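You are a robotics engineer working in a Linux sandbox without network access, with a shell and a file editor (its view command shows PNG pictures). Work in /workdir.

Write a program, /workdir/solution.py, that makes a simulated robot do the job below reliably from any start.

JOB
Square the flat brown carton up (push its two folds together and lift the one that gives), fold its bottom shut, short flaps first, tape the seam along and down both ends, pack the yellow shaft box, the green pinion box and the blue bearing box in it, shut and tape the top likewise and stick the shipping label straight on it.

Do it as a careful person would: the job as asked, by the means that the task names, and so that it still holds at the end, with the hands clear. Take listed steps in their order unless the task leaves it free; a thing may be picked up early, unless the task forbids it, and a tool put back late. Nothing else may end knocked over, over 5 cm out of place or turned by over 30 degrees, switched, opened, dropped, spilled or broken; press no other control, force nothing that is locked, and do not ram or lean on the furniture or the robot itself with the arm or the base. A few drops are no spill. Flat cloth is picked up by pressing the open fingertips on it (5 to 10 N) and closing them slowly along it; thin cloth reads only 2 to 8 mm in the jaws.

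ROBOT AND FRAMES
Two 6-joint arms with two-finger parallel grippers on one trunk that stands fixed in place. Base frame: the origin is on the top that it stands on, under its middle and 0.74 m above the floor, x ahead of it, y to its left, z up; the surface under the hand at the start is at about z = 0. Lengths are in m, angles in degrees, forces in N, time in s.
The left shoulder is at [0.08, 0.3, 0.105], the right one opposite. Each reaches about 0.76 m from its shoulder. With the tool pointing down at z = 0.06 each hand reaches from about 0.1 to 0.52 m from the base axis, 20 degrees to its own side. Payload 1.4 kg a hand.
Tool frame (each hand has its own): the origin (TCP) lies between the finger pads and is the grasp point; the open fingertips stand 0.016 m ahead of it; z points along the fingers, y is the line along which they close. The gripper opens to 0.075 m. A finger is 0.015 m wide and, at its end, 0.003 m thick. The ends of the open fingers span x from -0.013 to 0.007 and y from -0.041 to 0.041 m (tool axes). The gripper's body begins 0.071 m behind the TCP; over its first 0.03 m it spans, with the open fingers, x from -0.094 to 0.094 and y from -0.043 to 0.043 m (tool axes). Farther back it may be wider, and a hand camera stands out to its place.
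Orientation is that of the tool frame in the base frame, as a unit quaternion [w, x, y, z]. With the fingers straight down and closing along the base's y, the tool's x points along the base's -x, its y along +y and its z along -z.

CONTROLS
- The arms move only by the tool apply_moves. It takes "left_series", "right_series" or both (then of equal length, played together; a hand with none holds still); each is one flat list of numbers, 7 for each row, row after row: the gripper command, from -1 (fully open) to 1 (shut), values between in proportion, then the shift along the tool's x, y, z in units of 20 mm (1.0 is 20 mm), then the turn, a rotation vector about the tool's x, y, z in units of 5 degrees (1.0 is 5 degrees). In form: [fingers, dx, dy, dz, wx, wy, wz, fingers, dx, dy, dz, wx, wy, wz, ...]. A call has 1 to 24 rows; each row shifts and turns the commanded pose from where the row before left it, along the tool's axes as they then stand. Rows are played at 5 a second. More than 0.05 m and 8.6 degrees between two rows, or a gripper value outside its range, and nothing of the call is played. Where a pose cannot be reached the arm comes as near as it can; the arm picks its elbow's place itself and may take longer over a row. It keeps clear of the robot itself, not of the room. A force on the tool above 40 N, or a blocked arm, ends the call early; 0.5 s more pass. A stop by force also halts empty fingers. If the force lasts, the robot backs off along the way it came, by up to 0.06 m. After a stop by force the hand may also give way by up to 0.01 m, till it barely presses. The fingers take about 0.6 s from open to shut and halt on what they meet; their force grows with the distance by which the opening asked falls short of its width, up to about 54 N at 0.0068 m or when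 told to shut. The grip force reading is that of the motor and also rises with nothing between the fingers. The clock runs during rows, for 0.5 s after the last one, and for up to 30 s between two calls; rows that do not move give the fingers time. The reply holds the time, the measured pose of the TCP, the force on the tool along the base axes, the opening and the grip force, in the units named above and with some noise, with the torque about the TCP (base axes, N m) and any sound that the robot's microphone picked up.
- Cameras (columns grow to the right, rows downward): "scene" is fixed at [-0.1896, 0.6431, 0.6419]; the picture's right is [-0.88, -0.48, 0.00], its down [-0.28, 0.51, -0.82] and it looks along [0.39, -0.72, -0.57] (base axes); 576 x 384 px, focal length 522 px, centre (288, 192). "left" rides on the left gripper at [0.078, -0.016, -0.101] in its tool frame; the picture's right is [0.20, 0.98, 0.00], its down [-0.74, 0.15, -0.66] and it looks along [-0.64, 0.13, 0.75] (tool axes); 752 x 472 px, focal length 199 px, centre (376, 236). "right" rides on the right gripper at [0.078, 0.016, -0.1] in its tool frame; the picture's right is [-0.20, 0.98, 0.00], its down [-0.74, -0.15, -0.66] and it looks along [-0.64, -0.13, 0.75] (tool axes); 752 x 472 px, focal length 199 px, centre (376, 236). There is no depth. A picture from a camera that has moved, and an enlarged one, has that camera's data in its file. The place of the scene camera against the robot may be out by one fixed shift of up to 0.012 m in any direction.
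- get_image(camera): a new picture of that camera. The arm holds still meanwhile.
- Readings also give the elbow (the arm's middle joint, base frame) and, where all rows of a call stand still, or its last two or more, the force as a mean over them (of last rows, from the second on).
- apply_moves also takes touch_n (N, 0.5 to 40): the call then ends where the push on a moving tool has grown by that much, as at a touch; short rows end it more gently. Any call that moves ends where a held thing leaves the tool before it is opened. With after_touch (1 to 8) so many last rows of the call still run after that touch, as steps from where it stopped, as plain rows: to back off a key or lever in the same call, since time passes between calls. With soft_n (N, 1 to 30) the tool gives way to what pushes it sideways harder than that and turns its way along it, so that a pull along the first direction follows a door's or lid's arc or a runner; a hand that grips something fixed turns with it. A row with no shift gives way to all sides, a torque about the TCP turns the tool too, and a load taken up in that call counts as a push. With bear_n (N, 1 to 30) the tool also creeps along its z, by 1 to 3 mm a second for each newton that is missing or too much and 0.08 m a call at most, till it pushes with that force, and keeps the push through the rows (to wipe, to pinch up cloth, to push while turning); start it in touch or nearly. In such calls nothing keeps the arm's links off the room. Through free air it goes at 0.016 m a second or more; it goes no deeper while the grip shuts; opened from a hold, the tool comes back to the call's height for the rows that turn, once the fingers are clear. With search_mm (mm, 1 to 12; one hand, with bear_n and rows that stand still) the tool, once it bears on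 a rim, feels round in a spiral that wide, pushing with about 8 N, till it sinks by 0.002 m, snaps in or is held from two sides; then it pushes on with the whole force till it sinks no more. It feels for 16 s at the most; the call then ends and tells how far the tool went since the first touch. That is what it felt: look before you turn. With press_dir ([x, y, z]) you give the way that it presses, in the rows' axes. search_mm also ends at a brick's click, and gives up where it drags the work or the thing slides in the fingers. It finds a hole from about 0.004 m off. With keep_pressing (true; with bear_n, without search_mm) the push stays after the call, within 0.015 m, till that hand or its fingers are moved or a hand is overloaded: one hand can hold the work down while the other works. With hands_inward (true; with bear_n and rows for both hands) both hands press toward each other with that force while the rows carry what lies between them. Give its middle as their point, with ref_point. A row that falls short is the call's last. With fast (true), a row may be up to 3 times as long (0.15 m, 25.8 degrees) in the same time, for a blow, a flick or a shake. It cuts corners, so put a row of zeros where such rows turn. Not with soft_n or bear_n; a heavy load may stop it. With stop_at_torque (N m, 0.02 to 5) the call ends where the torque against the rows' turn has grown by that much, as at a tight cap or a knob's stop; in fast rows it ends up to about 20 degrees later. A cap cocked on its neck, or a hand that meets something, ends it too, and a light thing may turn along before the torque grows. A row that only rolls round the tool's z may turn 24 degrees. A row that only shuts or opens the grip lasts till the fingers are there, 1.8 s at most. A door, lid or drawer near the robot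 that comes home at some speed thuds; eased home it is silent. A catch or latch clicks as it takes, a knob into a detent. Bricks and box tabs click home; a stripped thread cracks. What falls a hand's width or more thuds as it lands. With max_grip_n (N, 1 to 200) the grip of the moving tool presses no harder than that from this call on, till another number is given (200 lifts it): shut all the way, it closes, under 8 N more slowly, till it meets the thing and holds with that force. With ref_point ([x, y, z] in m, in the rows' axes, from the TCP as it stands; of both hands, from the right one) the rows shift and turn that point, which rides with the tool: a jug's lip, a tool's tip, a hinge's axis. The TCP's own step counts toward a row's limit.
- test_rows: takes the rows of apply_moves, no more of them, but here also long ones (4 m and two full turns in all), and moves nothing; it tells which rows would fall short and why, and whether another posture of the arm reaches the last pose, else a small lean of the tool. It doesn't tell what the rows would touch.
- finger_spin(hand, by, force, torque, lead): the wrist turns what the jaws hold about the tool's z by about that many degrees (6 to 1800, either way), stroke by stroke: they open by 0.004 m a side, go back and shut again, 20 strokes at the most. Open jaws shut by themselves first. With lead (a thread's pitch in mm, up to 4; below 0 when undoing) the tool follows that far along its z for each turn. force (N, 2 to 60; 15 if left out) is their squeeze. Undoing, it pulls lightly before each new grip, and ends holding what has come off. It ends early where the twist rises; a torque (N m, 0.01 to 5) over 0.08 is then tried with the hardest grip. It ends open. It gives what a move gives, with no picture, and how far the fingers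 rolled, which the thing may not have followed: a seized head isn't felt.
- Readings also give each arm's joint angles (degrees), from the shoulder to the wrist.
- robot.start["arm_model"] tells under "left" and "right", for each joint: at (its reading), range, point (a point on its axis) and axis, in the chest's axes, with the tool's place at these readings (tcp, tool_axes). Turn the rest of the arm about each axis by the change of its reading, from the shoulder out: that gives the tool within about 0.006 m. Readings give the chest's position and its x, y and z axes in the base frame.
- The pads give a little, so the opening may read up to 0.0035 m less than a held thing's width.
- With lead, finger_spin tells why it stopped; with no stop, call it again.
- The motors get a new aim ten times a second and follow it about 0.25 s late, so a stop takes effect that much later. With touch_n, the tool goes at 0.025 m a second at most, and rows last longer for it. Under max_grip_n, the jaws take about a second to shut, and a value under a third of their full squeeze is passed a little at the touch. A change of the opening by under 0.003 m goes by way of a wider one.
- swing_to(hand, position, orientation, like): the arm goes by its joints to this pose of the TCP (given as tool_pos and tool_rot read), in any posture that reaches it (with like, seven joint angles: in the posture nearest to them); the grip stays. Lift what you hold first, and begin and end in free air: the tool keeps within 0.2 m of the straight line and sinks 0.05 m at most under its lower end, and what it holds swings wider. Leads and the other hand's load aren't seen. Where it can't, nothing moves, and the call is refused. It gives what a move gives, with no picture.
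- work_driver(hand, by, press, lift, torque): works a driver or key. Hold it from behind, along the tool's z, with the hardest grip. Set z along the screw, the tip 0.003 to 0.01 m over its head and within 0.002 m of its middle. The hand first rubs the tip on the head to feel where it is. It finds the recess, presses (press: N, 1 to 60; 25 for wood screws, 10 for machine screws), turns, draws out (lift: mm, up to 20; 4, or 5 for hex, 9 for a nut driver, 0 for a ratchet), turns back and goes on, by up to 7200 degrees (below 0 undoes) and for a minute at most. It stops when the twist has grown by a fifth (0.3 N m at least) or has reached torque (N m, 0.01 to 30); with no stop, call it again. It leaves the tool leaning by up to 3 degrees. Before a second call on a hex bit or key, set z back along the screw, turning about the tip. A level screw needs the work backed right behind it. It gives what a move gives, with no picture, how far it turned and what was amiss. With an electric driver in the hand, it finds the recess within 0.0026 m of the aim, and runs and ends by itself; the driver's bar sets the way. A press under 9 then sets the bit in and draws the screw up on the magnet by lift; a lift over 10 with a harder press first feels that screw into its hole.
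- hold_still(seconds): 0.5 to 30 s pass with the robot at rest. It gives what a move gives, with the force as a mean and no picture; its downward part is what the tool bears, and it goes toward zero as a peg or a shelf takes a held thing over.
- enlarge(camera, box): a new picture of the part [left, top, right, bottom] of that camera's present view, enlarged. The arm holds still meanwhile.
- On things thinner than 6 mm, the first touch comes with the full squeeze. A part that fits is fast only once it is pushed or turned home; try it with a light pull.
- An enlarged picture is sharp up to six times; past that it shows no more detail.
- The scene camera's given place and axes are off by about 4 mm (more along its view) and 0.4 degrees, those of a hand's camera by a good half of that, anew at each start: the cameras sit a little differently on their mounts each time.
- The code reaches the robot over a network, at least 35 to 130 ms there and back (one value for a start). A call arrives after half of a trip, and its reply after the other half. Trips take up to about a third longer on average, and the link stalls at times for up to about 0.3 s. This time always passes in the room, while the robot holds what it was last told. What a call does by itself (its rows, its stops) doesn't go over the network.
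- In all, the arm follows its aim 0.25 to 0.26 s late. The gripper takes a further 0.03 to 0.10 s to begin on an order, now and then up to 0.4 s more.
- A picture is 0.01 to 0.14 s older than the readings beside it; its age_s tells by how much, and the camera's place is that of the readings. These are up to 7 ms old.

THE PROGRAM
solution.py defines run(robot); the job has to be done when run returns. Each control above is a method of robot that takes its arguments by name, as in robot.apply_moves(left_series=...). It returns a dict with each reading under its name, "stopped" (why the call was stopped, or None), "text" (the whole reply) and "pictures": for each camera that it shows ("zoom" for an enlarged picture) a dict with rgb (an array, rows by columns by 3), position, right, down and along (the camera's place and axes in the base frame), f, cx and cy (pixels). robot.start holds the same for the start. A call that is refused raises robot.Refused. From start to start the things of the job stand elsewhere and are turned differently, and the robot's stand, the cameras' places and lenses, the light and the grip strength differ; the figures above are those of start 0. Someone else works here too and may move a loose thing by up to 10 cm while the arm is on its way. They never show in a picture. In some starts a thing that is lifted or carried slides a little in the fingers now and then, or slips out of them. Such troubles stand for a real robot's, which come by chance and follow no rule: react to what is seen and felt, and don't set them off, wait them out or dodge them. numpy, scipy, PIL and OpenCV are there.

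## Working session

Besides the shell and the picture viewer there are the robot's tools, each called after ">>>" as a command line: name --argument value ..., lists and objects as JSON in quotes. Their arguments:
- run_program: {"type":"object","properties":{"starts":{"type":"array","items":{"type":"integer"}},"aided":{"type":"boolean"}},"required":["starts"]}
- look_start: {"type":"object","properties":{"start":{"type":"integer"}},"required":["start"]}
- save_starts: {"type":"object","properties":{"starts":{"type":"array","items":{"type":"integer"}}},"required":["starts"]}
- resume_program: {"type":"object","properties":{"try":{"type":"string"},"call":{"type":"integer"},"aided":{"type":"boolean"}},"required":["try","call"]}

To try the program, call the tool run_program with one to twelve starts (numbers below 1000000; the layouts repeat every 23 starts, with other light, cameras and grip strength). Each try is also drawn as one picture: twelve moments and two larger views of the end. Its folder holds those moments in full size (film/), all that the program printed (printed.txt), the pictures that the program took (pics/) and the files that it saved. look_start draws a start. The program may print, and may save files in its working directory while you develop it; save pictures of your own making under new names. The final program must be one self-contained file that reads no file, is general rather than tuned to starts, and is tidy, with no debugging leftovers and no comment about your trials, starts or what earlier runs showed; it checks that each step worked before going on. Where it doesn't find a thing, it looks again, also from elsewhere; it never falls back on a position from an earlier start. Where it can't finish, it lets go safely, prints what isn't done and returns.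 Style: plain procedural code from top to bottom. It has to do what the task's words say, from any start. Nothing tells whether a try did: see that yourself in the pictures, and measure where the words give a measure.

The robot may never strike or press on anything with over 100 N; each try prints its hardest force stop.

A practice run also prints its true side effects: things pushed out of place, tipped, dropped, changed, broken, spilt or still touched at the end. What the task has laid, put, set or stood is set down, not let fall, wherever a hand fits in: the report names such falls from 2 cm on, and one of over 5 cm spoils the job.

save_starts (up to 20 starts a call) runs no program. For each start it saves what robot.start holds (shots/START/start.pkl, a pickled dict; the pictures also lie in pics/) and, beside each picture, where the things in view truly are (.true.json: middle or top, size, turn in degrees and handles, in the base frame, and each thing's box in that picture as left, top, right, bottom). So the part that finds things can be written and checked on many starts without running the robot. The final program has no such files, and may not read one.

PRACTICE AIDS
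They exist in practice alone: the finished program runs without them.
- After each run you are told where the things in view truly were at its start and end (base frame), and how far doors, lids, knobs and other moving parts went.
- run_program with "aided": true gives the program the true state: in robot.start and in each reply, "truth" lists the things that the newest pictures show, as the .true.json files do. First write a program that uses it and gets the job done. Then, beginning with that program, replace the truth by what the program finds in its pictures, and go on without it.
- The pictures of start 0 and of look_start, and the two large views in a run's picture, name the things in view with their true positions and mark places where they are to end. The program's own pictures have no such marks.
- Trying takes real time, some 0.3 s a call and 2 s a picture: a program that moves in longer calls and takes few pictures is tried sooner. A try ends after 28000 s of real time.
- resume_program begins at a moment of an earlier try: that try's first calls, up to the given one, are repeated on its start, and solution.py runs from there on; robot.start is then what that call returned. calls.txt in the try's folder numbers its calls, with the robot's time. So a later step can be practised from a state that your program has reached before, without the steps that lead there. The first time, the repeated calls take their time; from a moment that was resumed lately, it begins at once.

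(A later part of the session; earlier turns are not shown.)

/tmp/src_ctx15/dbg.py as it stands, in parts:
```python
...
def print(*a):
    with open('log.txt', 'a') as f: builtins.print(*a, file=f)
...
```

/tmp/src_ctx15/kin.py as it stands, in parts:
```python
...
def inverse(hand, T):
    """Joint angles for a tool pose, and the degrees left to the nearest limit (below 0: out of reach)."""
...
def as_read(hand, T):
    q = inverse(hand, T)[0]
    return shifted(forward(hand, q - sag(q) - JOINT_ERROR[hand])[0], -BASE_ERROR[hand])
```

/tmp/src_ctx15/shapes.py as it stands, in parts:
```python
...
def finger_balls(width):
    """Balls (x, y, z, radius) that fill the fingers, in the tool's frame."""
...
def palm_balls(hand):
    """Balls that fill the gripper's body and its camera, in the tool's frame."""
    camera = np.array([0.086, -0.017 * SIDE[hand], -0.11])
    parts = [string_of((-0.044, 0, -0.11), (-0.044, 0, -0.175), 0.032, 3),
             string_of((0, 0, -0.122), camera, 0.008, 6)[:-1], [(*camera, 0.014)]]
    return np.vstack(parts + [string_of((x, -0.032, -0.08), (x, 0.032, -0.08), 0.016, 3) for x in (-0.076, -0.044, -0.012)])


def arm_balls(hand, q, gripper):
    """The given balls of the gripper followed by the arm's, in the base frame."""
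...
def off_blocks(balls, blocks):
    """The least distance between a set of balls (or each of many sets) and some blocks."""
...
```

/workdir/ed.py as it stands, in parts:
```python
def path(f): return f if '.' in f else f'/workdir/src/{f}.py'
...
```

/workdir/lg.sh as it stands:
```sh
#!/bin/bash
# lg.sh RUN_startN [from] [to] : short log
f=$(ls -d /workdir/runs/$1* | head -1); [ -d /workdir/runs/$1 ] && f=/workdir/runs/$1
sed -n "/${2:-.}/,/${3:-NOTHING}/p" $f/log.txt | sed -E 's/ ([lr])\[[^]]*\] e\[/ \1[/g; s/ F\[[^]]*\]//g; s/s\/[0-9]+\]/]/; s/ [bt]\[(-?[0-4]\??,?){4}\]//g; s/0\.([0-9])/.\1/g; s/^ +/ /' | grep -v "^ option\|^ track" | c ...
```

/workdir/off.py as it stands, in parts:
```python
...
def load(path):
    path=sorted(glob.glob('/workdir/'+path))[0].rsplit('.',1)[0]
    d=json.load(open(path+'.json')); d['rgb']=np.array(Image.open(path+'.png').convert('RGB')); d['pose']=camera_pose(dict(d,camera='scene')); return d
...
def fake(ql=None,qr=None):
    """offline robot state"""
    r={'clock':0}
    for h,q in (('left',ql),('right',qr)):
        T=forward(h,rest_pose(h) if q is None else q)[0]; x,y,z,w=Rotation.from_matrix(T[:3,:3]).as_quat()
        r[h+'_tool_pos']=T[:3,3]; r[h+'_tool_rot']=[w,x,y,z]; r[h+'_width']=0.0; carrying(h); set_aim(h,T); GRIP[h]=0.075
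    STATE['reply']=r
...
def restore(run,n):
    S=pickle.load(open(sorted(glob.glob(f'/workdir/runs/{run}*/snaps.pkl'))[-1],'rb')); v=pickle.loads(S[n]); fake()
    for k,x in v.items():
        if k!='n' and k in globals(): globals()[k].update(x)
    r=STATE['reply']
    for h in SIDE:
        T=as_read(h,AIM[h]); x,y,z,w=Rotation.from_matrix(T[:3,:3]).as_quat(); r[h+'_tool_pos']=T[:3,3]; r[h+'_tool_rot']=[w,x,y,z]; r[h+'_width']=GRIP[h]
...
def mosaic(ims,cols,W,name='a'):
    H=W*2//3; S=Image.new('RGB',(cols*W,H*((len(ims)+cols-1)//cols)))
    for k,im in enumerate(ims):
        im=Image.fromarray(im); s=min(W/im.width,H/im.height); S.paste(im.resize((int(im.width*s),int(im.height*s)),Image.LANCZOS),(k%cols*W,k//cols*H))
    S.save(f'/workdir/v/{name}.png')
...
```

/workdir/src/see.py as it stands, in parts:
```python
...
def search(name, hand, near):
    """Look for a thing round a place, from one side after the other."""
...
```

>>> resume_program --try "084_start232" --call 132 --aided true

```text
start 232: the program ran to its end; ended at 178 s after 3 calls; force stops 0; side effects: spares gun is still touched; picture: runs/085_start232/film.png
truly, at the start (base frame, m): yellow shaft box middle [0.253, 0.248, 0.017], turned -156.0 degrees; flat brown carton inside top [0.114, -0.049, 0.089], turned -111.0 degrees; green pinion box middle [0.158, 0.142, 0.015], turned 144.0 degrees; blue bearing box middle [0.04, 0.132, 0.01], turned -79.0 degrees; shipping label middle [0.323, -0.422, 0.075], turned -115.0 degrees; label feeder middle [0.353, -0.436, 0.038], turned -115.0 degrees; red tape gun middle [0.159, -0.549, 0.029], turned 83.0 degrees; flat brown carton back top flap middle [0.183, -0.257, 0.012], turned to 0.0 degrees (shut 90.0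, open 0.0); leaflet middle [0.419, -0.103, 0.133], turned -104.0 degrees; flat brown carton back wall middle [0.095, -0.223, 0.012], turned to 178.0 degrees (shut 90.0, open 0.0); flat brown carton front top flap middle [0.243, -0.098, 0.002], turned to 0.0 degrees (shut 90.0, open 0.0); flat brown carton left top flap middle [0.252, -0.064, 0.009], turned to 0.0 degrees (shut 90.0, open 0.0); flat brown carton left wall middle [0.168, -0.032, 0.009], turned to 2.0 degrees (shut 90.0, open 0.0); flat brown carton left bottom flap middle [0.084, 0.0, 0.009], turned to 0.0 degrees (shut 90.0, open 0.0); flat brown carton back bottom flap middle [0.008, -0.19, 0.012], turned to 0.0 degrees (shut 90.0, open 0.0)
truly, at the end (base frame, m): flat brown carton middle [0.156, -0.065, 0.002], turned -111.0 degrees; yellow shaft box middle [0.257, 0.378, 0.017], turned -179.0 degrees; flat brown carton inside top [0.114, -0.049, 0.089], turned -111.0 degrees; green pinion box middle [0.286, 0.305, 0.015], turned 90.0 degrees; blue bearing box middle [0.358, 0.303, 0.01], turned -89.0 degrees; shipping label middle [0.324, -0.42, 0.075], turned -116.0 degrees; red tape gun middle [0.253, -0.463, 0.139], turned 136.0 degrees; label feeder middle [0.353, -0.435, 0.038], turned -116.0 degrees; flat brown carton back top flap middle [0.183, -0.257, 0.012], turned to 0.0 degrees (shut 90.0, open 0.0); flat brown carton back wall middle [0.095, -0.223, 0.012], turned to 178.0 degrees (shut 90.0, open 0.0); leaflet middle [0.507, -0.156, 0.133], turned -88.0 degrees; flat brown carton front top flap middle [0.243, -0.098, 0.002], turned to 0.0 degrees (shut 90.0, open 0.0); flat brown carton back bottom flap middle [0.008, -0.19, 0.012], turned to 0.0 degrees (shut 90.0, open 0.0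); flat brown carton left top flap middle [0.252, -0.064, 0.009], turned to 0.0 degrees (shut 90.0, open 0.0)
truly, parts that move: flat brown carton back top flap turns from 90 (shut) to 0 (open) degrees: 0 at the start, 0 to 0 on the way, 0 at the end; flat brown carton back wall turns from 90 (shut) to 0 (open) degrees: 178 at the start, 178 to 178 on the way, 178 at the end; flat brown carton front top flap turns from 90 (shut) to 0 (open) degrees: 0 at the start, 0 to 0 on the way, 0 at the end; flat brown carton left top flap turns from 90 (shut) to 0 (open) degrees: 0 at the start, 0 to 0 on the way, 0 at the end; flat brown carton left wall turns from 90 (shut) to 0 (open) degrees: 2 at the start, 2 to 2 on the way, 2 at the end; flat brown carton left bottom flap turns from 90 (shut) to 0 (open) degrees: 0 at the start, 0 to 0 on the way, 0 at the end; flat brown carton back bottom flap turns from 90 (shut) to 0 (open) degrees: 0 at the start, 0 to 0 on the way, 0 at the end; flat brown carton front bottom flap turns from 90 (shut) to 0 (open) degrees: 0 at the start, 0 to 0 on the way, 0 at the end
```

```bash
cd /workdir && ls runs/085_start232/pics | tail -8; python3 -c "
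exec(open('off.py').read())
fs=sorted(glob.glob('runs/085_start232/pics/*.png'),key=lambda f:int(os.path.basename(f).split('_')[0]))[-3:]
mosaic([np.array(Image.open(f).convert('RGB')) for f in fs],2,750)
"; cat src/kin.py | sed -n 60,175p
```

```text
158_zoom.json
158_zoom.png
159_right.json
159_right.png
160_left.json
160_left.png
    """Axes with z as given and y as nearly as possible as given."""
    z = unit(z)
    x = unit(np.cross(y, z))
    return np.stack([x, np.cross(z, x), z], -1)


def blend(A, B, s):
    return pose(A[:3, 3] + s * (B[:3, 3] - A[:3, 3]), A[:3, :3] @ turned_by(s * rotvec(A[:3, :3].T @ B[:3, :3])))


def gap(A, B):
    """Distance (m) and angle (degrees) between two poses."""
    c = (np.trace(A[:3, :3].T @ B[:3, :3]) - 1) / 2
    return np.linalg.norm(A[:3, 3] - B[:3, 3]), np.degrees(np.arccos(np.clip(c, -1, 1)))


def sin(degrees):
    return np.sin(np.radians(degrees))


def cos(degrees):
    return np.cos(np.radians(degrees))


def heading(degrees):
    return np.stack([cos(degrees), sin(degrees), np.zeros_like(degrees, float)], -1)


def bearing(v):
    return np.degrees(np.arctan2(v[1], v[0]))


def wrap(degrees, period=360.0):
    return (degrees + period / 2) % period - period / 2


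def flat_pose(x, y, yaw, z=0.0):
    return pose((x, y, z), rot(Z, yaw))


def pointing(toward, tilt, roll):
    """Tool axes: fingers down, then tilted toward a heading, then rolled."""
    return rot(Z, toward) @ rot(Y, 180 - np.asarray(tilt)) @ rot(Z, -np.asarray(roll))


def grid(*values):
    return [v.ravel() for v in np.meshgrid(*values, indexing="ij")]


# ---------------------------------------------------------------- arm kinematics

UPPER_ARM, FOREARM, WRIST = 0.264, np.array([0.245, 0.06]), 0.074
TCP_FROM_WRIST = np.array([0.044, 0.0, 0.1663])
JOINT_ERROR = {hand: np.zeros(6) for hand in SIDE}      # true angles less those that the motors read
BASE_ERROR = {hand: np.zeros(3) for hand in SIDE}


def arm_base(hand):
    return np.array([0.06, 0.3 * SIDE[hand], 0.105]) + BASE_ERROR[hand]


def joint_limits(hand):
    yaw = (-173, 148) if hand == "left" else (-148, 173)
    low, high = np.array([yaw, (-88, 118), (2, 175), (-87, 87), (-87, 87), (-118, 118)], float).T
    return low + np.maximum(JOINT_ERROR[hand], 0), high + np.minimum(JOINT_ERROR[hand], 0)


def forward(hand, q):
    """Tool pose, and the shoulder, elbow and two wrist points, at joint angles q."""
    q = np.moveaxis(np.asarray(q, float), -1, 0)
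    R = rot(Z, q[0])
    shoulder = arm_base(hand) + 0.02 * R[..., 0]
    elbow = shoulder + UPPER_ARM * (R @ rot(Y, q[1]))[..., 2]
    wrist = elbow + R @ rot(Y, q[1] + q[2]) @ [-FOREARM[1], 0, FOREARM[0]]
    R = R @ rot(Y, q[1] + q[2] + q[3])
    centre = wrist + WRIST * R[..., 2]
    R = R @ rot(X, -q[4]) @ rot(Z, -q[5])
    return pose(centre + R @ TCP_FROM_WRIST, R), (shoulder, elbow, wrist, centre)


def inverse(hand, T):
    """Joint angles for a tool pose, and the degrees left to the nearest limit (below 0: out of reach)."""
    T = np.asarray(T)
    x, y, z = (T[..., :3, k] for k in range(3))
    w = T[..., :3, 3] - T[..., :3, :3] @ TCP_FROM_WRIST - arm_base(hand)
    yaw, out = np.degrees(np.arctan2(w[..., 1], w[..., 0])), np.hypot(w[..., 0], w[..., 1])
    pitch = (np.degrees(np.arctan2(np.sum(z * heading(yaw), -1), z[..., 2])) + 45) % 360 - 45
    swing = np.degrees(np.arcsin(np.clip(np.sum(z * heading(yaw + 90), -1), -1, 1)))
    unrolled = cos(pitch)[..., None] * heading(yaw) - sin(pitch)[..., None] * Z
    roll = np.degrees(np.arctan2(np.sum(unrolled * y, -1), np.sum(unrolled * x, -1)))
    r, h = out - 0.02 - WRIST * sin(pitch), w[..., 2] - WRIST * cos(pitch)
    fore = np.hypot(*FOREARM)
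    stretch = (r ** 2 + h ** 2 - UPPER_ARM ** 2 - fore ** 2) / (2 * UPPER_ARM * fore)
    bend = np.degrees(np.arccos(np.clip(stretch, -1, 1)))
    lift = np.degrees(np.arctan2(r, h) - np.arctan2(fore * sin(bend), UPPER_ARM + fore * cos(bend)))
    elbow = bend + np.degrees(np.arctan2(FOREARM[1], FOREARM[0]))
    q = np.stack([yaw, lift, elbow, pitch - lift - elbow, swing, roll], -1)
    low, high = joint_limits(hand)
    return q, np.minimum.reduce([np.min(q - low, -1), np.min(high - q, -1), (0.99 - stretch) * 100, (out - 0.05) * 300])


def sag(q):
    """The degrees by which the elbow and the wrist give under the arm's own weight, unseen by the motors."""
    pitch = np.sum(q[1:4])
    return 0.4 * np.array([0, 0, sin(q[1] + q[2] - 14), sin(pitch) * (0.5 + 0.7 * cos(q[4])), cos(pitch) * sin(q[4]), 0])


def as_true(hand, T):
    """Where the tool truly is when the motors read T."""
    q = inverse(hand, shifted(T, BASE_ERROR[hand]))[0] + JOINT_ERROR[hand]
    return forward(hand, q + sag(q + sag(q)))[0]


def as_read(hand, T):
    q = inverse(hand, T)[0]
    return shifted(forward(hand, q - sag(q) - JOINT_ERROR[hand])[0], -BASE_ERROR[hand])
```

View /workdir/v/a.png

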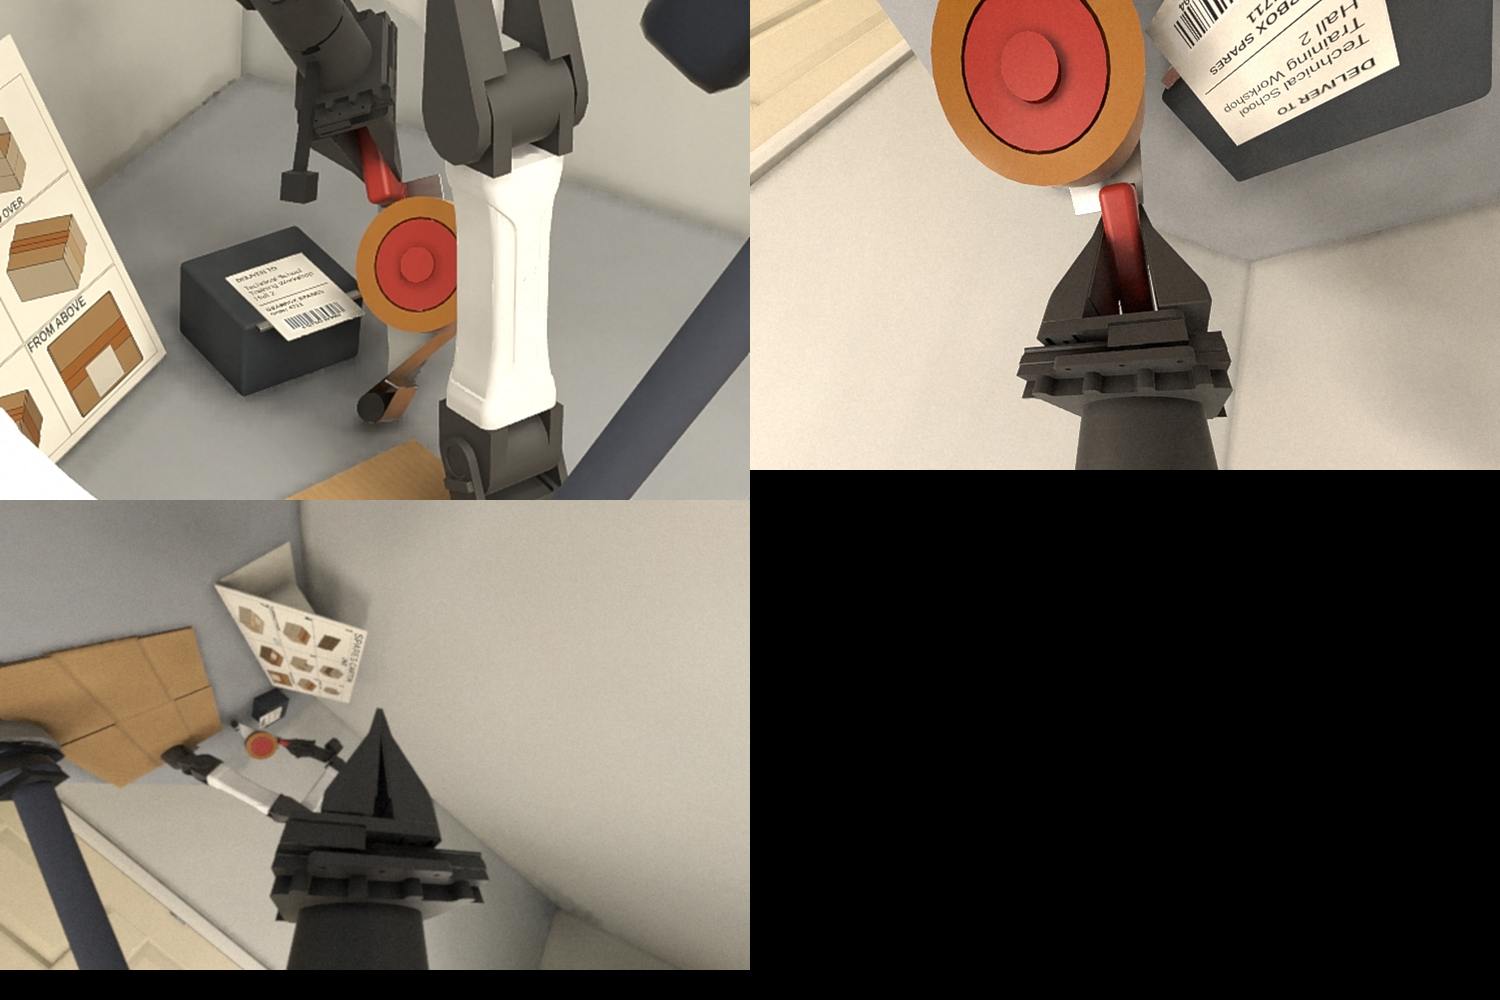

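```bash
cd /workdir; cp -r src /tmp/src_084; W=170 ./lg.sh 084_start235 "call.*fold the bottom" "call.*tape the bottom" | grep -v "^ *gun\|^ *g " | head -120
```

```text
== call 221: fold the bottom shut
 saw tape gun left [.213 .537] .90 err [-3  9] .6
 stop: stopped in row 24 (left hand): the arm was blocked; the commanded pose is now the measured one
 swing left None [.009 1.495]
 hub 0 3071 3160 1139
[376] hold: r[27 45 59] 16d | K[.25 -.001 .136] yaw26 up-z~0 c88 b[90,90,90,90]
 holder [-2.  4. -3.]
 stop: stopped in row 3 (left hand): the arm was blocked; the commanded pose is now the measured one
 swing right None [.008 1.537]
 swing left None [.007 1.737]
#245 d[3 3 -7] a77 err[-7 10 -10] K[2 -3] 2 
#246 d[8 0 -5] a78 err[-6 9 -10] K[2 -3] 2 
#247 d[11 2 -7] a78 err[-8 9 -8] K[2 -3] 2 
 stop: stopped in row 5 (left hand): the arm was blocked; the commanded pose is now the measured one
 swing right None [.009 1.873]
 swing left None [.007 1.684]
#251 d[11 -0 -6] a77 err[-6 10 -11] K[9 0] 5 
#252 d[14 -1 -4] a78 err[-7 9 -10] K[9 0] 5 
#253 d[17 1 -6] a78 err[-8 8 -8] K[9 0] 5 
 stop: aside -.011
 stop: stopped in row 6 (left hand): the arm was blocked; the commanded pose is now the measured one
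 swing right None [.008 1.687]
 swing left None [.007 1.806]
#257 d[9 1 -7] a77 err[-5 9 -10] K[16 14] 7 
#258 d[18 -2 -4] a78 err[-6 9 -9] K[16 14] 7 
#259 d[24 1 -7] a79 err[-8 9 -9] K[16 14] 7 rip
#260 d[24 -0 -4] a79 err[-8 8 -8] K[16 14] 7 
#261 d[24 3 -10] a79 err[-8 9 -9] K[16 14] 7 
#262 d[24 2 -10] a79 err[-9 9 -8] K[16 14] 7 rip
#263 d[25 -2 -9] a77 err[-8 9 -9] K[16 14] 7 
#264 d[35 -3 1] a78 err[-8 9 -9] K[16 14] 7 
#265 d[24 -5 6] a77 err[-7 9 -8] K[16 14] 7 
#266 d[24 -3 4] a76 err[-6 8 -6] K[16 14] 7 rip
#267 d[20 0 3] a77 err[-6 8 -5] K[16 14] 7 rip
 TEXT 410 right hand out of reach, approached as far as the arm can: row 1 (row 1: the arm would meet the other arm; short by .006 m and 1.0 degrees)
 stop: right hand out of reach, approached as far as the arm can: row 1 (row 1: the arm would meet the other arm; short by .006 m and 1.0 degrees)
#269 d[21 0 5] a83 err[-5 8 -6] K[16 14] 7 
[419] hold: r[9 30 60] 15d w.0090 | K[.265 .014 .136] yaw33 up-z~0 c90 b[90,90,90,90]
 holder [-2. -2. -6.]
#274 d[21 1 3] a77 err[-5 8 -4] K[16 15] 7 rip
#275 d[19 3 2] a68 err[-7 7 -3] K[16 15] 7 rip
#276 d[14 3 1] a53 err[-8 7 -2] K[16 15] 7 rip, rip
#277 d[17 0 -1] a40 err[-8 6 -0] K[16 15] 7 rip
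#278 d[19 -1 0] a35 err[-8 6 -2] K[16 15] 7 
#279 d[23 -0 -6] a33 err[-8 6 -2] K[16 15] 7 
#280 d[21 -1 -1] a29 err[-7 7 -1] K[16 15] 7 
#281 d[20 2 -1] a27 err[-4 9 -1] K[16 15] 7 
#282 d[20 2 -1] a26 err[-3 9 -2] K[16 15] 7 
#283 d[19 2 0] a27 err[-3 10 -2] K[16 15] 7 
 stop: aside -.011
#284 d[19 3 -10] a25 err[-3 11 -2] K[16 26] 7 
#285 d[19 1 1] a27 err[-3 11 -2] K[16 26] 7 
 stop: aside .022
#286 d[18 -2 -11] a25 err[-3 10 -4] K[16 4] 7 snap, rip
#287 d[18 0 1] a27 err[-4 10 -1] K[16 4] 7 
 stop: aside -.033
#288 d[19 2 -8] a26 err[-2 12 -3] K[16 37] 7 
#289 d[20 0 1] a27 err[-2 12 -2] K[16 37] 7 
Could not tape the bottom: the tape does not take.
 at tape_seam:2184 with_gun:2141 lay_tape:2125 stick:2057
== call 289: trouble
 saw tape gun left [.21  .541] .91 err [-1  8] .6
 carton .94 c87 err [1 4 0] [0 0 0] c-2.7
 carton .92 c87 err [1 4 0] [0 0 0] c-2.7
 pair 10 1761 cost .46 .23 room .171
[482] squeeze: l[-15 28 -18] 7d r[14 -10 -7] 3d | K[.263 .017 .139] yaw33 up-z~2 c90 b[90,90,90,90]
[484] half: l[-13 28 -16] 7d r[16 -8 -7] 4d | K[.258 .009 .14 ] yaw30 up-z~2 c90 b[90,90,90,90]
[485] carried: l[-12 29 -17] 7d r[16 -8 -7] 4d | K[.25 .001 .14 ] yaw26 up-z~2 c90 b[90,90,90,90]
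 carton .94 c87 err [0 2 0] [ 0  0 -1] c-2.7
 carton .93 c87 err [0 2 0] [ 0  0 -1] c-2.7
[494] brought: | K[.248 .001 .137] yaw26 up-z~0 c90 b[90,90,90,90]
 saw tape gun left [.21 .54] .92 err [-1  8] .5
 hub 0 2901 2963 1343
[528] hold: r[34 48 67] 19d | K[.248 .001 .136] yaw26 up-z~0 c90 b[90,90,90,90]
 holder [-2.  0. -4.]
 stop: stopped in row 3 (left hand): the arm was blocked; the commanded pose is now the measured one
 swing right None [0.    .161]
 swing left None [.008 1.879]
#342 d[5 2 -8] a78 err[-5 6 -10] K[-1 -1] 1 
#343 d[5 1 -5] a77 err[-6 7 -9] K[-1 -1] 1 
#344 d[8 2 -6] a78 err[-8 7 -8] K[-1 -1] 1 rip
#345 d[8 -0 -4] a78 err[-8 7 -9] K[-1 -1] 1 
#346 d[ 9 3 -10] a78 err[-8 7 -8] K[-1 -1] 1 
#347 d[ 9 1 -11] a78 err[-9 7 -8] K[-1 -1] 1 rip
#348 d[9 -0 -9] a77 err[-8 8 -9] K[-1 -1] 1 
#349 d[10 -1 -8] a77 err[-9 7 -8] K[-1 -1] 1 
#350 d[34 -3 -2] a81 err[-8 7 -8] K[-1 -1] 1 
#351 d[12 -6 7] a77 err[-7 7 -8] K[-1 -1] 1 
#352 d[11 -3 5] a77 err[-5 6 -6] K[-1 -1] 1 rip
#353 d[5 0 4] a77 err[-6 6 -5] K[-1 -1] 1 rip
[554] hold: r[10 32 60] 15d w.0082 | K[.248 .001 .136] yaw26 up-z~0 c90 b[90,90,90,90]
 holder [-3. -2. -7.]
#358 d[6 -0 3] a77 err[-6 7 -4] K[-1 -1] 1 rip
#359 d[3 2 2] a68 err[-7 6 -3] K[-1 -1] 1 rip, rip
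#360 d[0 4 0] a53 err[-7 5 -2] K[-1 -1] 1 rip
#361 d[1 1 -1] a39 err[-8 4 -1] K[-1 -1] 1 rip, rip
#362 d[3 -1 -1] a35 err[-7 4 -1] K[-1 -1] 1 
#363 d[7 -1 -8] a33 err[-8 4 -2] K[-1 -1] 1 
#364 d[6 -1 -2] a29 err[-8 4 -1] K[-1 -1] 1 
#365 d[-0 2 -0] a26 err[-3 6 -1] K[-1 -2] 1 rip
#366 d[0 2 -0] a26 err[-4 6 -1] K[-1 -2] 1 
#367 d[-0 3 4] a26 err[-4 6 -1] K[-1 -2] 1 rip
#368 d[-1 0 0] a43 err[-3 7 -4] K[-1 -2] 1 
#369 d[-0 -1 1] a51 err[-2 7 -4] K[-1 -2] 1 snap
#370 d[5 -4 -0] a53 err[-5 5 -3] K[-1 -2] 1 
#371 d[7 -1 -3] a58 err[-4 6 -5] K[-1 -2] 1 
 saw tape gun left [.207 .542] .92 err [-1  8] .1
== call 380: tape laid
 carton .94 c87 err [1 1 0] [ 0  0 -1] c-2.7
 carton .93 c87 err [1 1 0] [0 0 0] c-2.7
 tape ##########################################################################################
== call 397: tape the bottom
```

```bash
cd /workdir && W=170 ./lg.sh 084_start209 "call.*stand it upright" | grep -v "^ *gun\|^ *g " | grep -v "squeeze\|half:\|carried:" | head -150
```

```text
== call 400: stand it upright
 pick yellow shaft box 1 1.5
 saw yellow shaft box left [.254 .381] .87 err [-1  2] -.9
[663] low: l[0 -1 2] 0d w.0350 | K[.249 0. .052] yaw26 up+z~0 c88 b[90,90,90,90]
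 set yellow shaft box [.276 .063 .029] {'centre': [.274, .063, .024], 'yaw': -156.0, 'tilt': 0}
 pick green pinion box 3 1.69
 saw green pinion box left [.285 .306] .89 err [-2  1] -.5
 TEXT 673 left hand out of reach, approached as far as the arm can: row 2 (row 2: the arm would meet the robot's body; short by .007 m and .0 degrees)
 stop: left hand out of reach, approached as far as the arm can: row 2 (row 2: the arm would meet the robot's body; short by .007 m and .0 degrees)
 saw green pinion box left [.286 .306] .93 err [-1  1] -.6
 pick green pinion box 3 1.73
 saw green pinion box left [.285 .305] .89 err [-2  0] .2
 stayed .054 2179
Could not pack the boxes: the carton has been moved.
 at pack:1758 move_box:1674 set_box_down:1657 carton_stayed:1328
== call 434: trouble
[700] low: l[0 -1 0] 0d w.0524 | K[.257 .01 .052] yaw22 up+z~0 c88 b[90,90,90,90]
 carton .98 c88 err [3 1 1] [0 0 0] c-.4
 carton .90 c88 err [3 1 1] [0 0 0] c-.4
 pick green pinion box 3 1.75
 saw green pinion box left [.287 .304] .88 err [-1  0] -.5
[728] low: l[1 0 3] 0d w.0524 | K[.257 .01 .052] yaw22 up+z~0 c88 b[90,90,90,90]
 set green pinion box [.351 .015 .028] {'centre': [.35, .01, .022], 'yaw': 112.0, 'tilt': 0}
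 pick blue bearing box 1 .58
 saw blue bearing box left [.358 .302] .70 err [-2  1] .6
[750] low: l[1 2 1] 0d w.0515 | K[.259 .014 .052] yaw21 up+z~0 c88 b[90,90,90,90]
 set blue bearing box [ .289 -.011  .023] {'centre': [.29, -.009, .016], 'yaw': -68.0, 'tilt': 5}
 inside [.55 .56 .4 ]
== call 477: pack the boxes
 pair 2222 1327 cost 3.36 .32 room .026
[773] bent: l[5 -20 27] 6d r[20 18 17] 7d | K[.258 .015 .052] yaw21 up+z~0 c88 b[90,90,90,90] t[124,8,149,0?]
[775] held: l[26 -23 39] 9d r[-4 2 -3] 1d | K[.258 .015 .052] yaw21 up+z~0 c88 b[90,90,90?,90] t[127,7,88,0]
[784] bent: l[26 -23 38] 9d r[8 2 18] 4d | K[.258 .015 .052] yaw21 up+z~0 c88 b[90,90,90,90] t[127,7,88,42]
[788] free: l[2 0 0] 0d r[-2 3 1] 1d | K[.258 .015 .052] yaw21 up+z~0 c88 b[90,90,90?,90] t[88,1,88,21]
 carton .97 c87 err [5 1 1] [0 0 0] c-1.2
 carton .86 c87 err [5 1 1] [0 0 0] c-1.2
== call 494: flaps
 pair 1721 222 cost .53 .17 room .185
 carton .97 c87 err [4 1 1] [ 0  0 -1] c-1.2
 carton .88 c87 err [4 1 1] [ 0  0 -1] c-1.2
[816] brought: | K[.249 -.001 .052] yaw26 up+z~0 c88 b[90?,90?,90?,90?] t[88,1,88,21]
 pair 1321 998 cost .19 .18 room .034
[834] bent: l[8 -10 22] 5d r[18 30 48] 13d | K[.25 .003 .052] yaw26 up+z~0 c88 b[90,90,90,90] t[90,90,90,90]
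[836] free: l[2 -2 0] 1d r[-4 3 0] 1d | K[.25 .002 .052] yaw26 up+z~0 c88 b[90?,90,90,90] t[89,52,89,53]
 carton .91 c87 err [5 1 1] [0 0 0] c-1.2
 carton .93 c87 err [5 1 1] [0 0 0] c-1.2
== call 519: flaps
== call 519: fold the top shut
 pair 1548 222 cost .76 .17 room .142
 carton .93 c87 err [4 0 1] [0 0 0] c-1.2
 carton .94 c87 err [4 0 1] [0 0 0] c-1.2
[866] brought: | K[.236 .011 .052] yaw26 up+z~0 c88 b[90?,90?,90?,90?] t[89,52,89,52]
 saw tape gun left [.441 .16 ] .82 err [0 1] .0
 hub 1 2847 2884 1114
[901] hold: r[31 50 56] 16d | K[.236 .01 .052] yaw26 up+z~0 c88 b[90,90,90?,90] t[90,90,90,90]
 holder [-3.  7. -1.]
#551 d[5 3 -4] a77 err[-2 -2 -5] K[-4 1] 0 
#552 d[-2 -1 -1] a76 err[-3 -2 -4] K[-4 1] 0 
 stop: stopped in row 3 (right hand): the arm was blocked (hand on something outside); the commanded pose is now the measured one
 swing right None [.008 1.453]
#554 d[ 5 24 -34] a79 err[-2 -2 -5] K[5 5] 2 
#555 d[18 1 -7] a79 err[-5 -2 -4] K[13 3] -1 rip
#556 d[23 -5 4] a78 err[-4 -3 -3] K[17 2] -1 rip
#557 d[24 2 -5] a78 err[-5 -2 -4] K[17 2] -2 rip
#558 d[24 1 -5] a78 err[-5 -2 -4] K[17 2] -2 rip
#559 d[38 -8 8] a78 err[-4 -2 -3] K[17 2] -2 rip
#560 d[34 -1 4] a78 err[-2 -2 -4] K[17 2] -2 
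#561 d[35 2 2] a78 err[-2 -2 -2] K[17 2] -2 rip
#562 d[29 3 1] a78 err[-2 -2 -2] K[17 2] -2 rip
[926] hold: r[8 32 45] 11d | K[.254 .021 .052] yaw25 up+z~0 c88 b[90?,90,90,90] t[90,90,90,90]
 holder [-2. -4. -3.]
#567 d[26 2 1] a78 err[-3 -2 -2] K[18 2] -2 rip
#568 d[24 6 1] a69 err[-3 -2 -2] K[17 2] -2 rip, rip
#569 d[25 5 -0] a54 err[-4 -3 -1] K[17 2] -2 rip, rip
#570 d[27 2 -1] a42 err[-3 -3 -2] K[17 2] -2 rip
#571 d[30 -0 -5] a37 err[-3 -3 -1] K[17 2] -2 
#572 d[28 0 3] a34 err[-3 -4 -2] K[17 2] -2 
#573 d[30 -1 7] a30 err[-3 -4 -2] K[17 2] -2 
#574 d[16 3 10] a24 err[0 -1 -2] K[17 2] -2 rip
#575 d[15 3 9] a24 err[1 -1 -2] K[17 2] -2 
#576 d[15 3 5] a25 err[1 -1 -2] K[17 2] -2 rip
#577 d[16 -1 -0] a44 err[1 -2 -3] K[17 2] -2 snap, rip
#578 d[27 -4 1] a46 err[-3 -3 -2] K[17 2] -2 
#579 d[30 0 -2] a59 err[-1 -2 -3] K[17 2] -2 snap
 settle left .016 1.9
 swing left None [.001 .251]
 saw tape gun left [.441 .162] .82 err [0 2] .6
== call 589: tape laid
 carton .97 c87 err [4 2 1] [ 0  0 -1] c-1.2
 carton .98 c87 err [4 2 1] [ 0  0 -1] c-1.2
 tape ##########################################################################################
== call 606: tape the top
 pair 2752 1387 cost .82 .57 room .168
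 carton .97 c90 err [2 1 1] [0 0 1] c1.6
 carton .98 c90 err [2 1 1] [0 0 1] c1.6
[1012] brought: | K[.249 -.004 .052] yaw71 up+z~0 c88 b[90?,90?,90?,90?] t[90,90,90,90]
 saw shipping label right [ .322 -.421] .87 err [-1  1] -.7
 pinch -25 33 -1 .93
 label lifted (array([-370., -152.,   22.]), -5, 42, [.095, .161])  .0
 label above (array([ 0., 42., 58.]), 2, 33, [.137, .191])  .0
 label pressed (array([-8., 39.,  7.]), 2, 1, [.105, .121])  .0
 label pressed (array([-11.,  39.,  -1.]), 2, 0, [.105, .106])  .0101
 label pressed (array([-11.,  39.,  -1.]), 2, 0, [.105, .106])  .0101
 carton .93 c87 err [ 0 -1  1] [0 0 1] c-1.2
 carton .94 c87 err [ 0 -1  1] [0 0 1] c-1.2
 label end (array([-8., 38., -1.]), 1, 0, [.105, .106])  .0101
 label seen .0 7754
== call 654: stick the label on
 pair 2734 1316 cost .54 .23 room .248
 carton .94 c92 err [-1  0  1] [0 0 1] c3.7
 carton .94 c92 err [-1  0  1] [0 0 1] c3.7
[1102] brought: | K[.22 .198 .052] yaw75 up+z~0 c88 b[90?,90?,90?,90?] t[90,90,90,90]
 hand over [ .24 -.08] -150 1.19
 saw tape gun left [.441 .162] .83 err [0 2] .3
 saw tape gun left [ .068 -.138] .85 err [2 1] -.1
 saw tape gun right [ .07  -.136] .90 err [4 4] .3
 saw tape gun right [ .225 -.423] .86 err [ 0 -2] -.2
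 saw leaflet 3 [ .516 -.147] .00 err [6 7] 1.8
 pair 129 348 cost .11 .94 room .360
 stop: stopped in row 14 (right hand): the force on the tool passed its limit at 40 N (the readings are from after the stop); the commanded pose is now the measured one
 settle right .015 1.9
 swing right None [0.    .158]
 touch [-.0046 -.0051] True
 touch [-.0071 -.0071] True
[1192] dragged: l[17 -15 32] 6d r[43 -6 32] 10d | K[.221 .198 .052] yaw75 up+z~0 c88 b[90?,90?,90?,90?] t[90,90,90,90]
 saw leaflet 3 [ .42  -.097] .00 err [6 9] -.2
== call 728: put things back
Done.
== call 728: end
```

```bash
cd /workdir && cat > blocked.py <<'E'
import re,glob,sys
for run in sys.argv[1:]:
  for f in sorted(glob.glob(f'runs/{run}_*/log.txt')):
    L=open(f).read().splitlines(); out=[]
    for i,l in enumerate(L):
        if 'stop:' in l and 'blocked' in l:
            K=lambda s:re.search(r'K\[\s*(-?\d+)\.?\s+(-?\d+)\.?\s*\] (-?\d+)',s)
            b=next((K(x) for x in L[max(0,i-4):i][::-1] if K(x)),None); a=next((K(x) for x in L[i:i+6] if K(x)),None)
            out.append(('L' if 'left hand' in l else 'R')+':'+(','.join(b.groups()) if b else '-')+'>'+(','.join(a.groups()) if a else '-'))
    if out: print(f.split('/')[1],int(f.split('start')[1].split('/')[0])%23,*out)
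E
python3 blocked.py 079 080 082 083 084; grep -n "def gunlog" -A14 src/dbg.py
```

```text
079_start120 5 L:->- L:->-2,2,-1 L:->- L:->5,4,1
079_start143 5 L:->-2,1,-0 L:->- L:->-
080_start139 1 R:->-12,-0,-5 R:->-12,-0,-5 R:-12,-0,-5>-14,-0,-7
080_start156 18 R:-11,-3,-2>-5,2,-4 R:-5,2,-4>-6,0,-10
082_start164 3 L:->-
082_start166 5 L:->- L:->-2,-1,1 L:->4,-8,-3
083_start164 3 L:->- L:->-
083_start166 5 L:->- L:->- L:->6,0,1 R:6,0,1>12,3,2 R:13,2,2>13,2,2
084_start209 2 R:-4,1,0>5,5,2
084_start232 2 R:->-
084_start235 5 L:->- L:->2,-3,2 L:2,-3,2>9,0,5 L:9,0,5>16,14,7 L:->-1,-1,1 L:->-
100:def gunlog(step):
101-    h=TAPER; S=seam_frame(); G=inv(S)@tool(h)@inv(STATE['gun hold']); t=truth().get('red tape gun'); c=true_carton()
102-    print(re.sub(r' +',' ',f"#{STATE['robot'].n} d{((G[:3,3]-(step[0],0,step[1]))*1000).round()} a{np.degrees(np.arctan2(-G[2,0],-G[0,0])):.0f} err{t and (1000*(at(inv(S),t['centre'])-at(G,(-.1415,.0505,0)))).round()} K{(at(inv(S),c['K'][:3,3])[:2]*1000).round()} {wrap(bearing(c['K'][:3,0])-bearing(S[:3,0]),180):.0f} {STATE['reply'].get('heard','')}".replace('. ',' ').replace('.]',']').replace('[ ','[')))
103-PICS = []
104-_take = take
105-def take(camera, box=None):
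106-    p = _take(camera, box); r = STATE['reply']
107-    c = true_carton() if STATE.get('truth') else {}
108-    PICS.append(dict({k: v for k, v in p.items() if np.size(v) < 50}, n=getattr(STATE['robot'], 'n', 0), tag=STATE.get('tag'), box=box, truth=truth(), carton=pickle.loads(pickle.dumps(c)),
109-                     reply={k: v for k, v in r.items() if k not in ('pictures', 'truth', 'text')}))
110-    return p
111-def true_pose(name, T=None):
112-    t = (T or SEEN).get({GUN: 'red tape gun'}.get(name, name))
113-    if not t: return None
114-    P = pose(t['centre'], rot(Z, t['yaw'] + 90 * (name in (LABEL, LEAFLET))))
```

```bash
cd /workdir && cat > /tmp/a.py <<'E'
exec(open('off.py').read())
rows=[]
for d in sorted(glob.glob('runs/08[0234]_*')):
    run=d.split('/')[1]
    try:
        S=pickle.load(open(d+'/snaps.pkl','rb')); v=pickle.loads(S[max(S)])
    except Exception as e: continue
    JOINT_ERROR.update(v['JOINT_ERROR']); BASE_ERROR.update(v['BASE_ERROR'])
    R=[r for r in pickle.load(open(d+'/rec.pkl','rb')) if r[0]=='right']
    m=[(gap(A,T)[0],gap(as_read('right',A),T)[0],gap(A,T)[1]) for h,c,A,T,F,M,why in R]
    s=''
    for i,r in enumerate(R):
        if r[6] and 'right hand): the arm was blocked' in r[6]:
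            s+=' | STOP prev %s now-vs-prevaim %.3f %.3f F %s'%(np.round(m[i-1],3),gap(R[i-1][2],r[3])[0],gap(as_read('right',R[i-1][2]),r[3])[0],np.round(R[i-1][4]))
    print(run,np.max(m,0).round(3),s)
E
python3 /tmp/a.py
```

```text
080_start139 [ 0.091  0.095 19.236]  | STOP prev [0.003 0.012 0.325] now-vs-prevaim 0.045 0.040 F [-2. -2. -2.] | STOP prev [0.   0.01 0.  ] now-vs-prevaim 0.005 0.011 F [1. 1. 2.] | STOP prev [0.   0.01 0.  ] now-vs-prevaim 0.003 0.009 F [0. 1. 1.]
080_start142 [ 0.084  0.076 19.194] 
080_start144 [ 0.088  0.087 18.798] 
080_start145 [ 0.092  0.095 19.445] 
080_start146 [ 0.086  0.089 18.43 ] 
080_start147 [ 0.085  0.087 18.444] 
080_start148 [ 0.088  0.092 17.761] 
080_start151 [ 0.084  0.076 18.078] 
080_start154 [ 0.084  0.08  18.683] 
080_start156 [ 0.096  0.096 21.24 ]  | STOP prev [ 0.088  0.09  18.339] now-vs-prevaim 0.117 0.119 F [ 0.  1. 10.] | STOP prev [0.    0.013 0.   ] now-vs-prevaim 0.006 0.011 F [-0.  1.  2.]
080_start158 [ 0.089  0.09  19.86 ] 
080_start160 [ 0.086  0.09  18.409] 
082_start161 [ 0.087  0.093 19.523] 
082_start162 [ 0.087  0.091 18.322] 
082_start163 [ 0.091  0.101 18.539] 
082_start164 [ 0.088  0.084 19.254] 
082_start166 [ 0.087  0.08  18.92 ] 
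082_start168 [ 0.09   0.092 18.907] 
082_start173 [ 0.087  0.094 18.442] 
082_start175 [ 0.087  0.078 18.491] 
082_start179 [ 0.087  0.089 18.781] 
082_start180 [ 0.087  0.084 18.229] 
082_start182 [ 0.087  0.082 18.502] 
082_start202 [ 0.089  0.09  18.436] 
083_start164 [ 0.087  0.083 19.294] 
083_start166 [ 0.087  0.08  19.757]  | STOP prev [ 0.087  0.08  18.589] now-vs-prevaim 0.119 0.112 F [ 2.  4. 12.] | STOP prev [ 0.052  0.044 11.009] now-vs-prevaim 0.065 0.057 F [3. 3. 9.]
083_start175 [ 0.087  0.078 19.596] 
083_start203 [ 0.087  0.084 19.352] 
083_start204 [ 0.087  0.089 19.349] 
083_start207 [ 0.087  0.093 19.728] 
083_start208 [ 0.087  0.092 19.59 ] 
083_start209 [ 0.089  0.1   19.336] 
083_start211 [ 0.087  0.079 19.749] 
083_start213 [ 0.087  0.087 18.714] 
083_start215 [ 0.087  0.09  18.627] 
083_start216 [ 0.087  0.088 19.671] 
084_start209 [ 0.087  0.098 19.726]  | STOP prev [ 0.086  0.097 17.743] now-vs-prevaim 0.120 0.131 F [ 1.  4. 10.]
084_start217 [ 0.087  0.092 18.605] 
084_start218 [ 0.087  0.08  19.279] 
084_start219 [ 0.087  0.095 19.822] 
084_start220 [ 0.087  0.08  20.063] 
084_start222 [ 0.087  0.081 19.275] 
084_start223 [ 0.087  0.081 19.595] 
084_start224 [ 0.087  0.086 20.106] 
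084_start229 [ 0.087  0.091 19.666] 
084_start230 [ 0.087  0.093 19.526] 
084_start232 [ 0.087  0.099 19.835] 
084_start235 [ 0.087  0.081 19.717] 
```

```bash
cd /workdir && sed -n 1,210p src/carton.py | grep -n "def slide_flat" -A42; cat > /tmp/a.py <<'E'
exec(open('off.py').read())
run='084_start209'
fake()
R=pickle.load(open(f'runs/{run}/rec.pkl','rb'))
S=pickle.load(open(f'runs/{run}/snaps.pkl','rb')); print(sorted(S)[-22:])
restore(run,sorted(S)[-14])
for h,c,A,T,F,M,why in R:
    if c>1168 and h=='right':
        q=inverse(h,T)[0]; B=arm_balls(h,q,np.vstack([finger_balls(0),palm_balls(h)]))
        print(c,T[:3,3].round(3),q.round(),F,M,(why or '')[:40],{k:round(float(off_blocks(B[:-3],v)),3) for k,v in WORLD.items() if off_blocks(B[:-3],v)<0.1})
print(WORLD['room'][-1][0][:3,3], STATE['edge'])
E
python3 /tmp/a.py; tail -25 runs/084_start209/calls.txt | head -14
```

```text
[707, 708, 709, 710, 711, 712, 713, 714, 715, 716, 717, 718, 719, 720, 721, 722, 723, 724, 725, 726, 727, 728]
1174.8 [ 0.369 -0.822  0.285] [-65.  30.  65.   8.  18. -26.] [1.4, -1.5, 0.4] [0.03, 0.03, 0.07] stopped in row 14 (right hand): the forc {}
1177.6 [ 0.565 -0.35   0.045] [-15.  41.  74.  34.  28.  -5.] [0.9, -0.4, 1.0] [-0.02, 0.07, -0.08]  {'room': 0.011, 'leaflet': 0.006, 'shipping label': 0.047}
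1179.2 [ 0.557 -0.339  0.039] [-14.  41.  77.  34.  28.  -5.] [6.0, -2.6, 0.4] [0.03, 0.05, 0.09]  {'room': 0.016, 'leaflet': 0.004, 'shipping label': 0.05}
1184.2 [ 0.558 -0.339  0.025] [-14.  41.  79.  31.  28.  -5.] [0.5, -0.6, 0.9] [-0.01, 0.04, 0.0]  {'room': 0.016, 'leaflet': 0.008, 'shipping label': 0.047}
1185.5 [ 0.557 -0.339  0.02 ] [-14.  42.  80.  30.  28.  -5.] [-0.3, 0.0, 0.0] [-0.01, 0.02, 0.03] stopped in row 3 (right hand): the force {'room': 0.016, 'leaflet': 0.004, 'shipping label': 0.047}
1186.6 [ 0.557 -0.339  0.02 ] [-14.  42.  80.  30.  28.  -5.] [-0.3, -0.6, -0.3] [0.0, 0.0, -0.02] stopped in row 3 (right hand): the force {'room': 0.017, 'leaflet': 0.004, 'shipping label': 0.046}
1191.7 [ 0.397 -0.294  0.018] [-11.   5. 135.   6.  18. -24.] [4.8, -2.7, 6.9] [0.03, -0.05, 0.04]  {'leaflet': 0.016, 'shipping label': 0.003}
1192.9 [ 0.401 -0.295  0.051] [-11.   0. 131.  13.  18. -24.] [0.2, 0.8, -0.7] [0.06, -0.08, 0.02]  {'leaflet': 0.03, 'shipping label': 0.02}
1201.6 [ 0.299 -0.277  0.423] [-18. -24.  74.  79.  48.  98.] [-0.4, 2.0, -3.9] [-0.05, -0.07, -0.04]  {'room': 0.047}
1204.3 [ 0.3   -0.274  0.426] [-16. -23.  72.  79.  46.  96.] [-0.4, -0.4, -1.7] [0.02, 0.01, 0.08]  {'room': 0.049}
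1206.0 [ 0.3   -0.277  0.424] [-18. -24.  73.  79.  48.  98.] [1.2, 0.5, 1.6] [0.02, 0.03, -0.02]  {'room': 0.048}
[0.7209 0.0014 0.    ] [[ 0.9998 -0.0175  0.      0.6409]
 [ 0.0175  0.9998  0.      0.    ]
 [ 0.      0.      1.      0.    ]
 [ 0.      0.      0.      1.    ]]
704 1164.1 s get_image
705 1164.2 s get_image
706 1169.7 s apply_moves
707 1174.8 s apply_moves
708 1177.6 s apply_moves
709 1178.4 s swing_to
710 1179.2 s apply_moves
711 1179.4 s get_image
712 1180.3 s apply_moves
713 1182.1 s apply_moves
714 1183.4 s apply_moves
715 1184.2 s apply_moves
716 1185.5 s apply_moves
717 1186.6 s apply_moves
```

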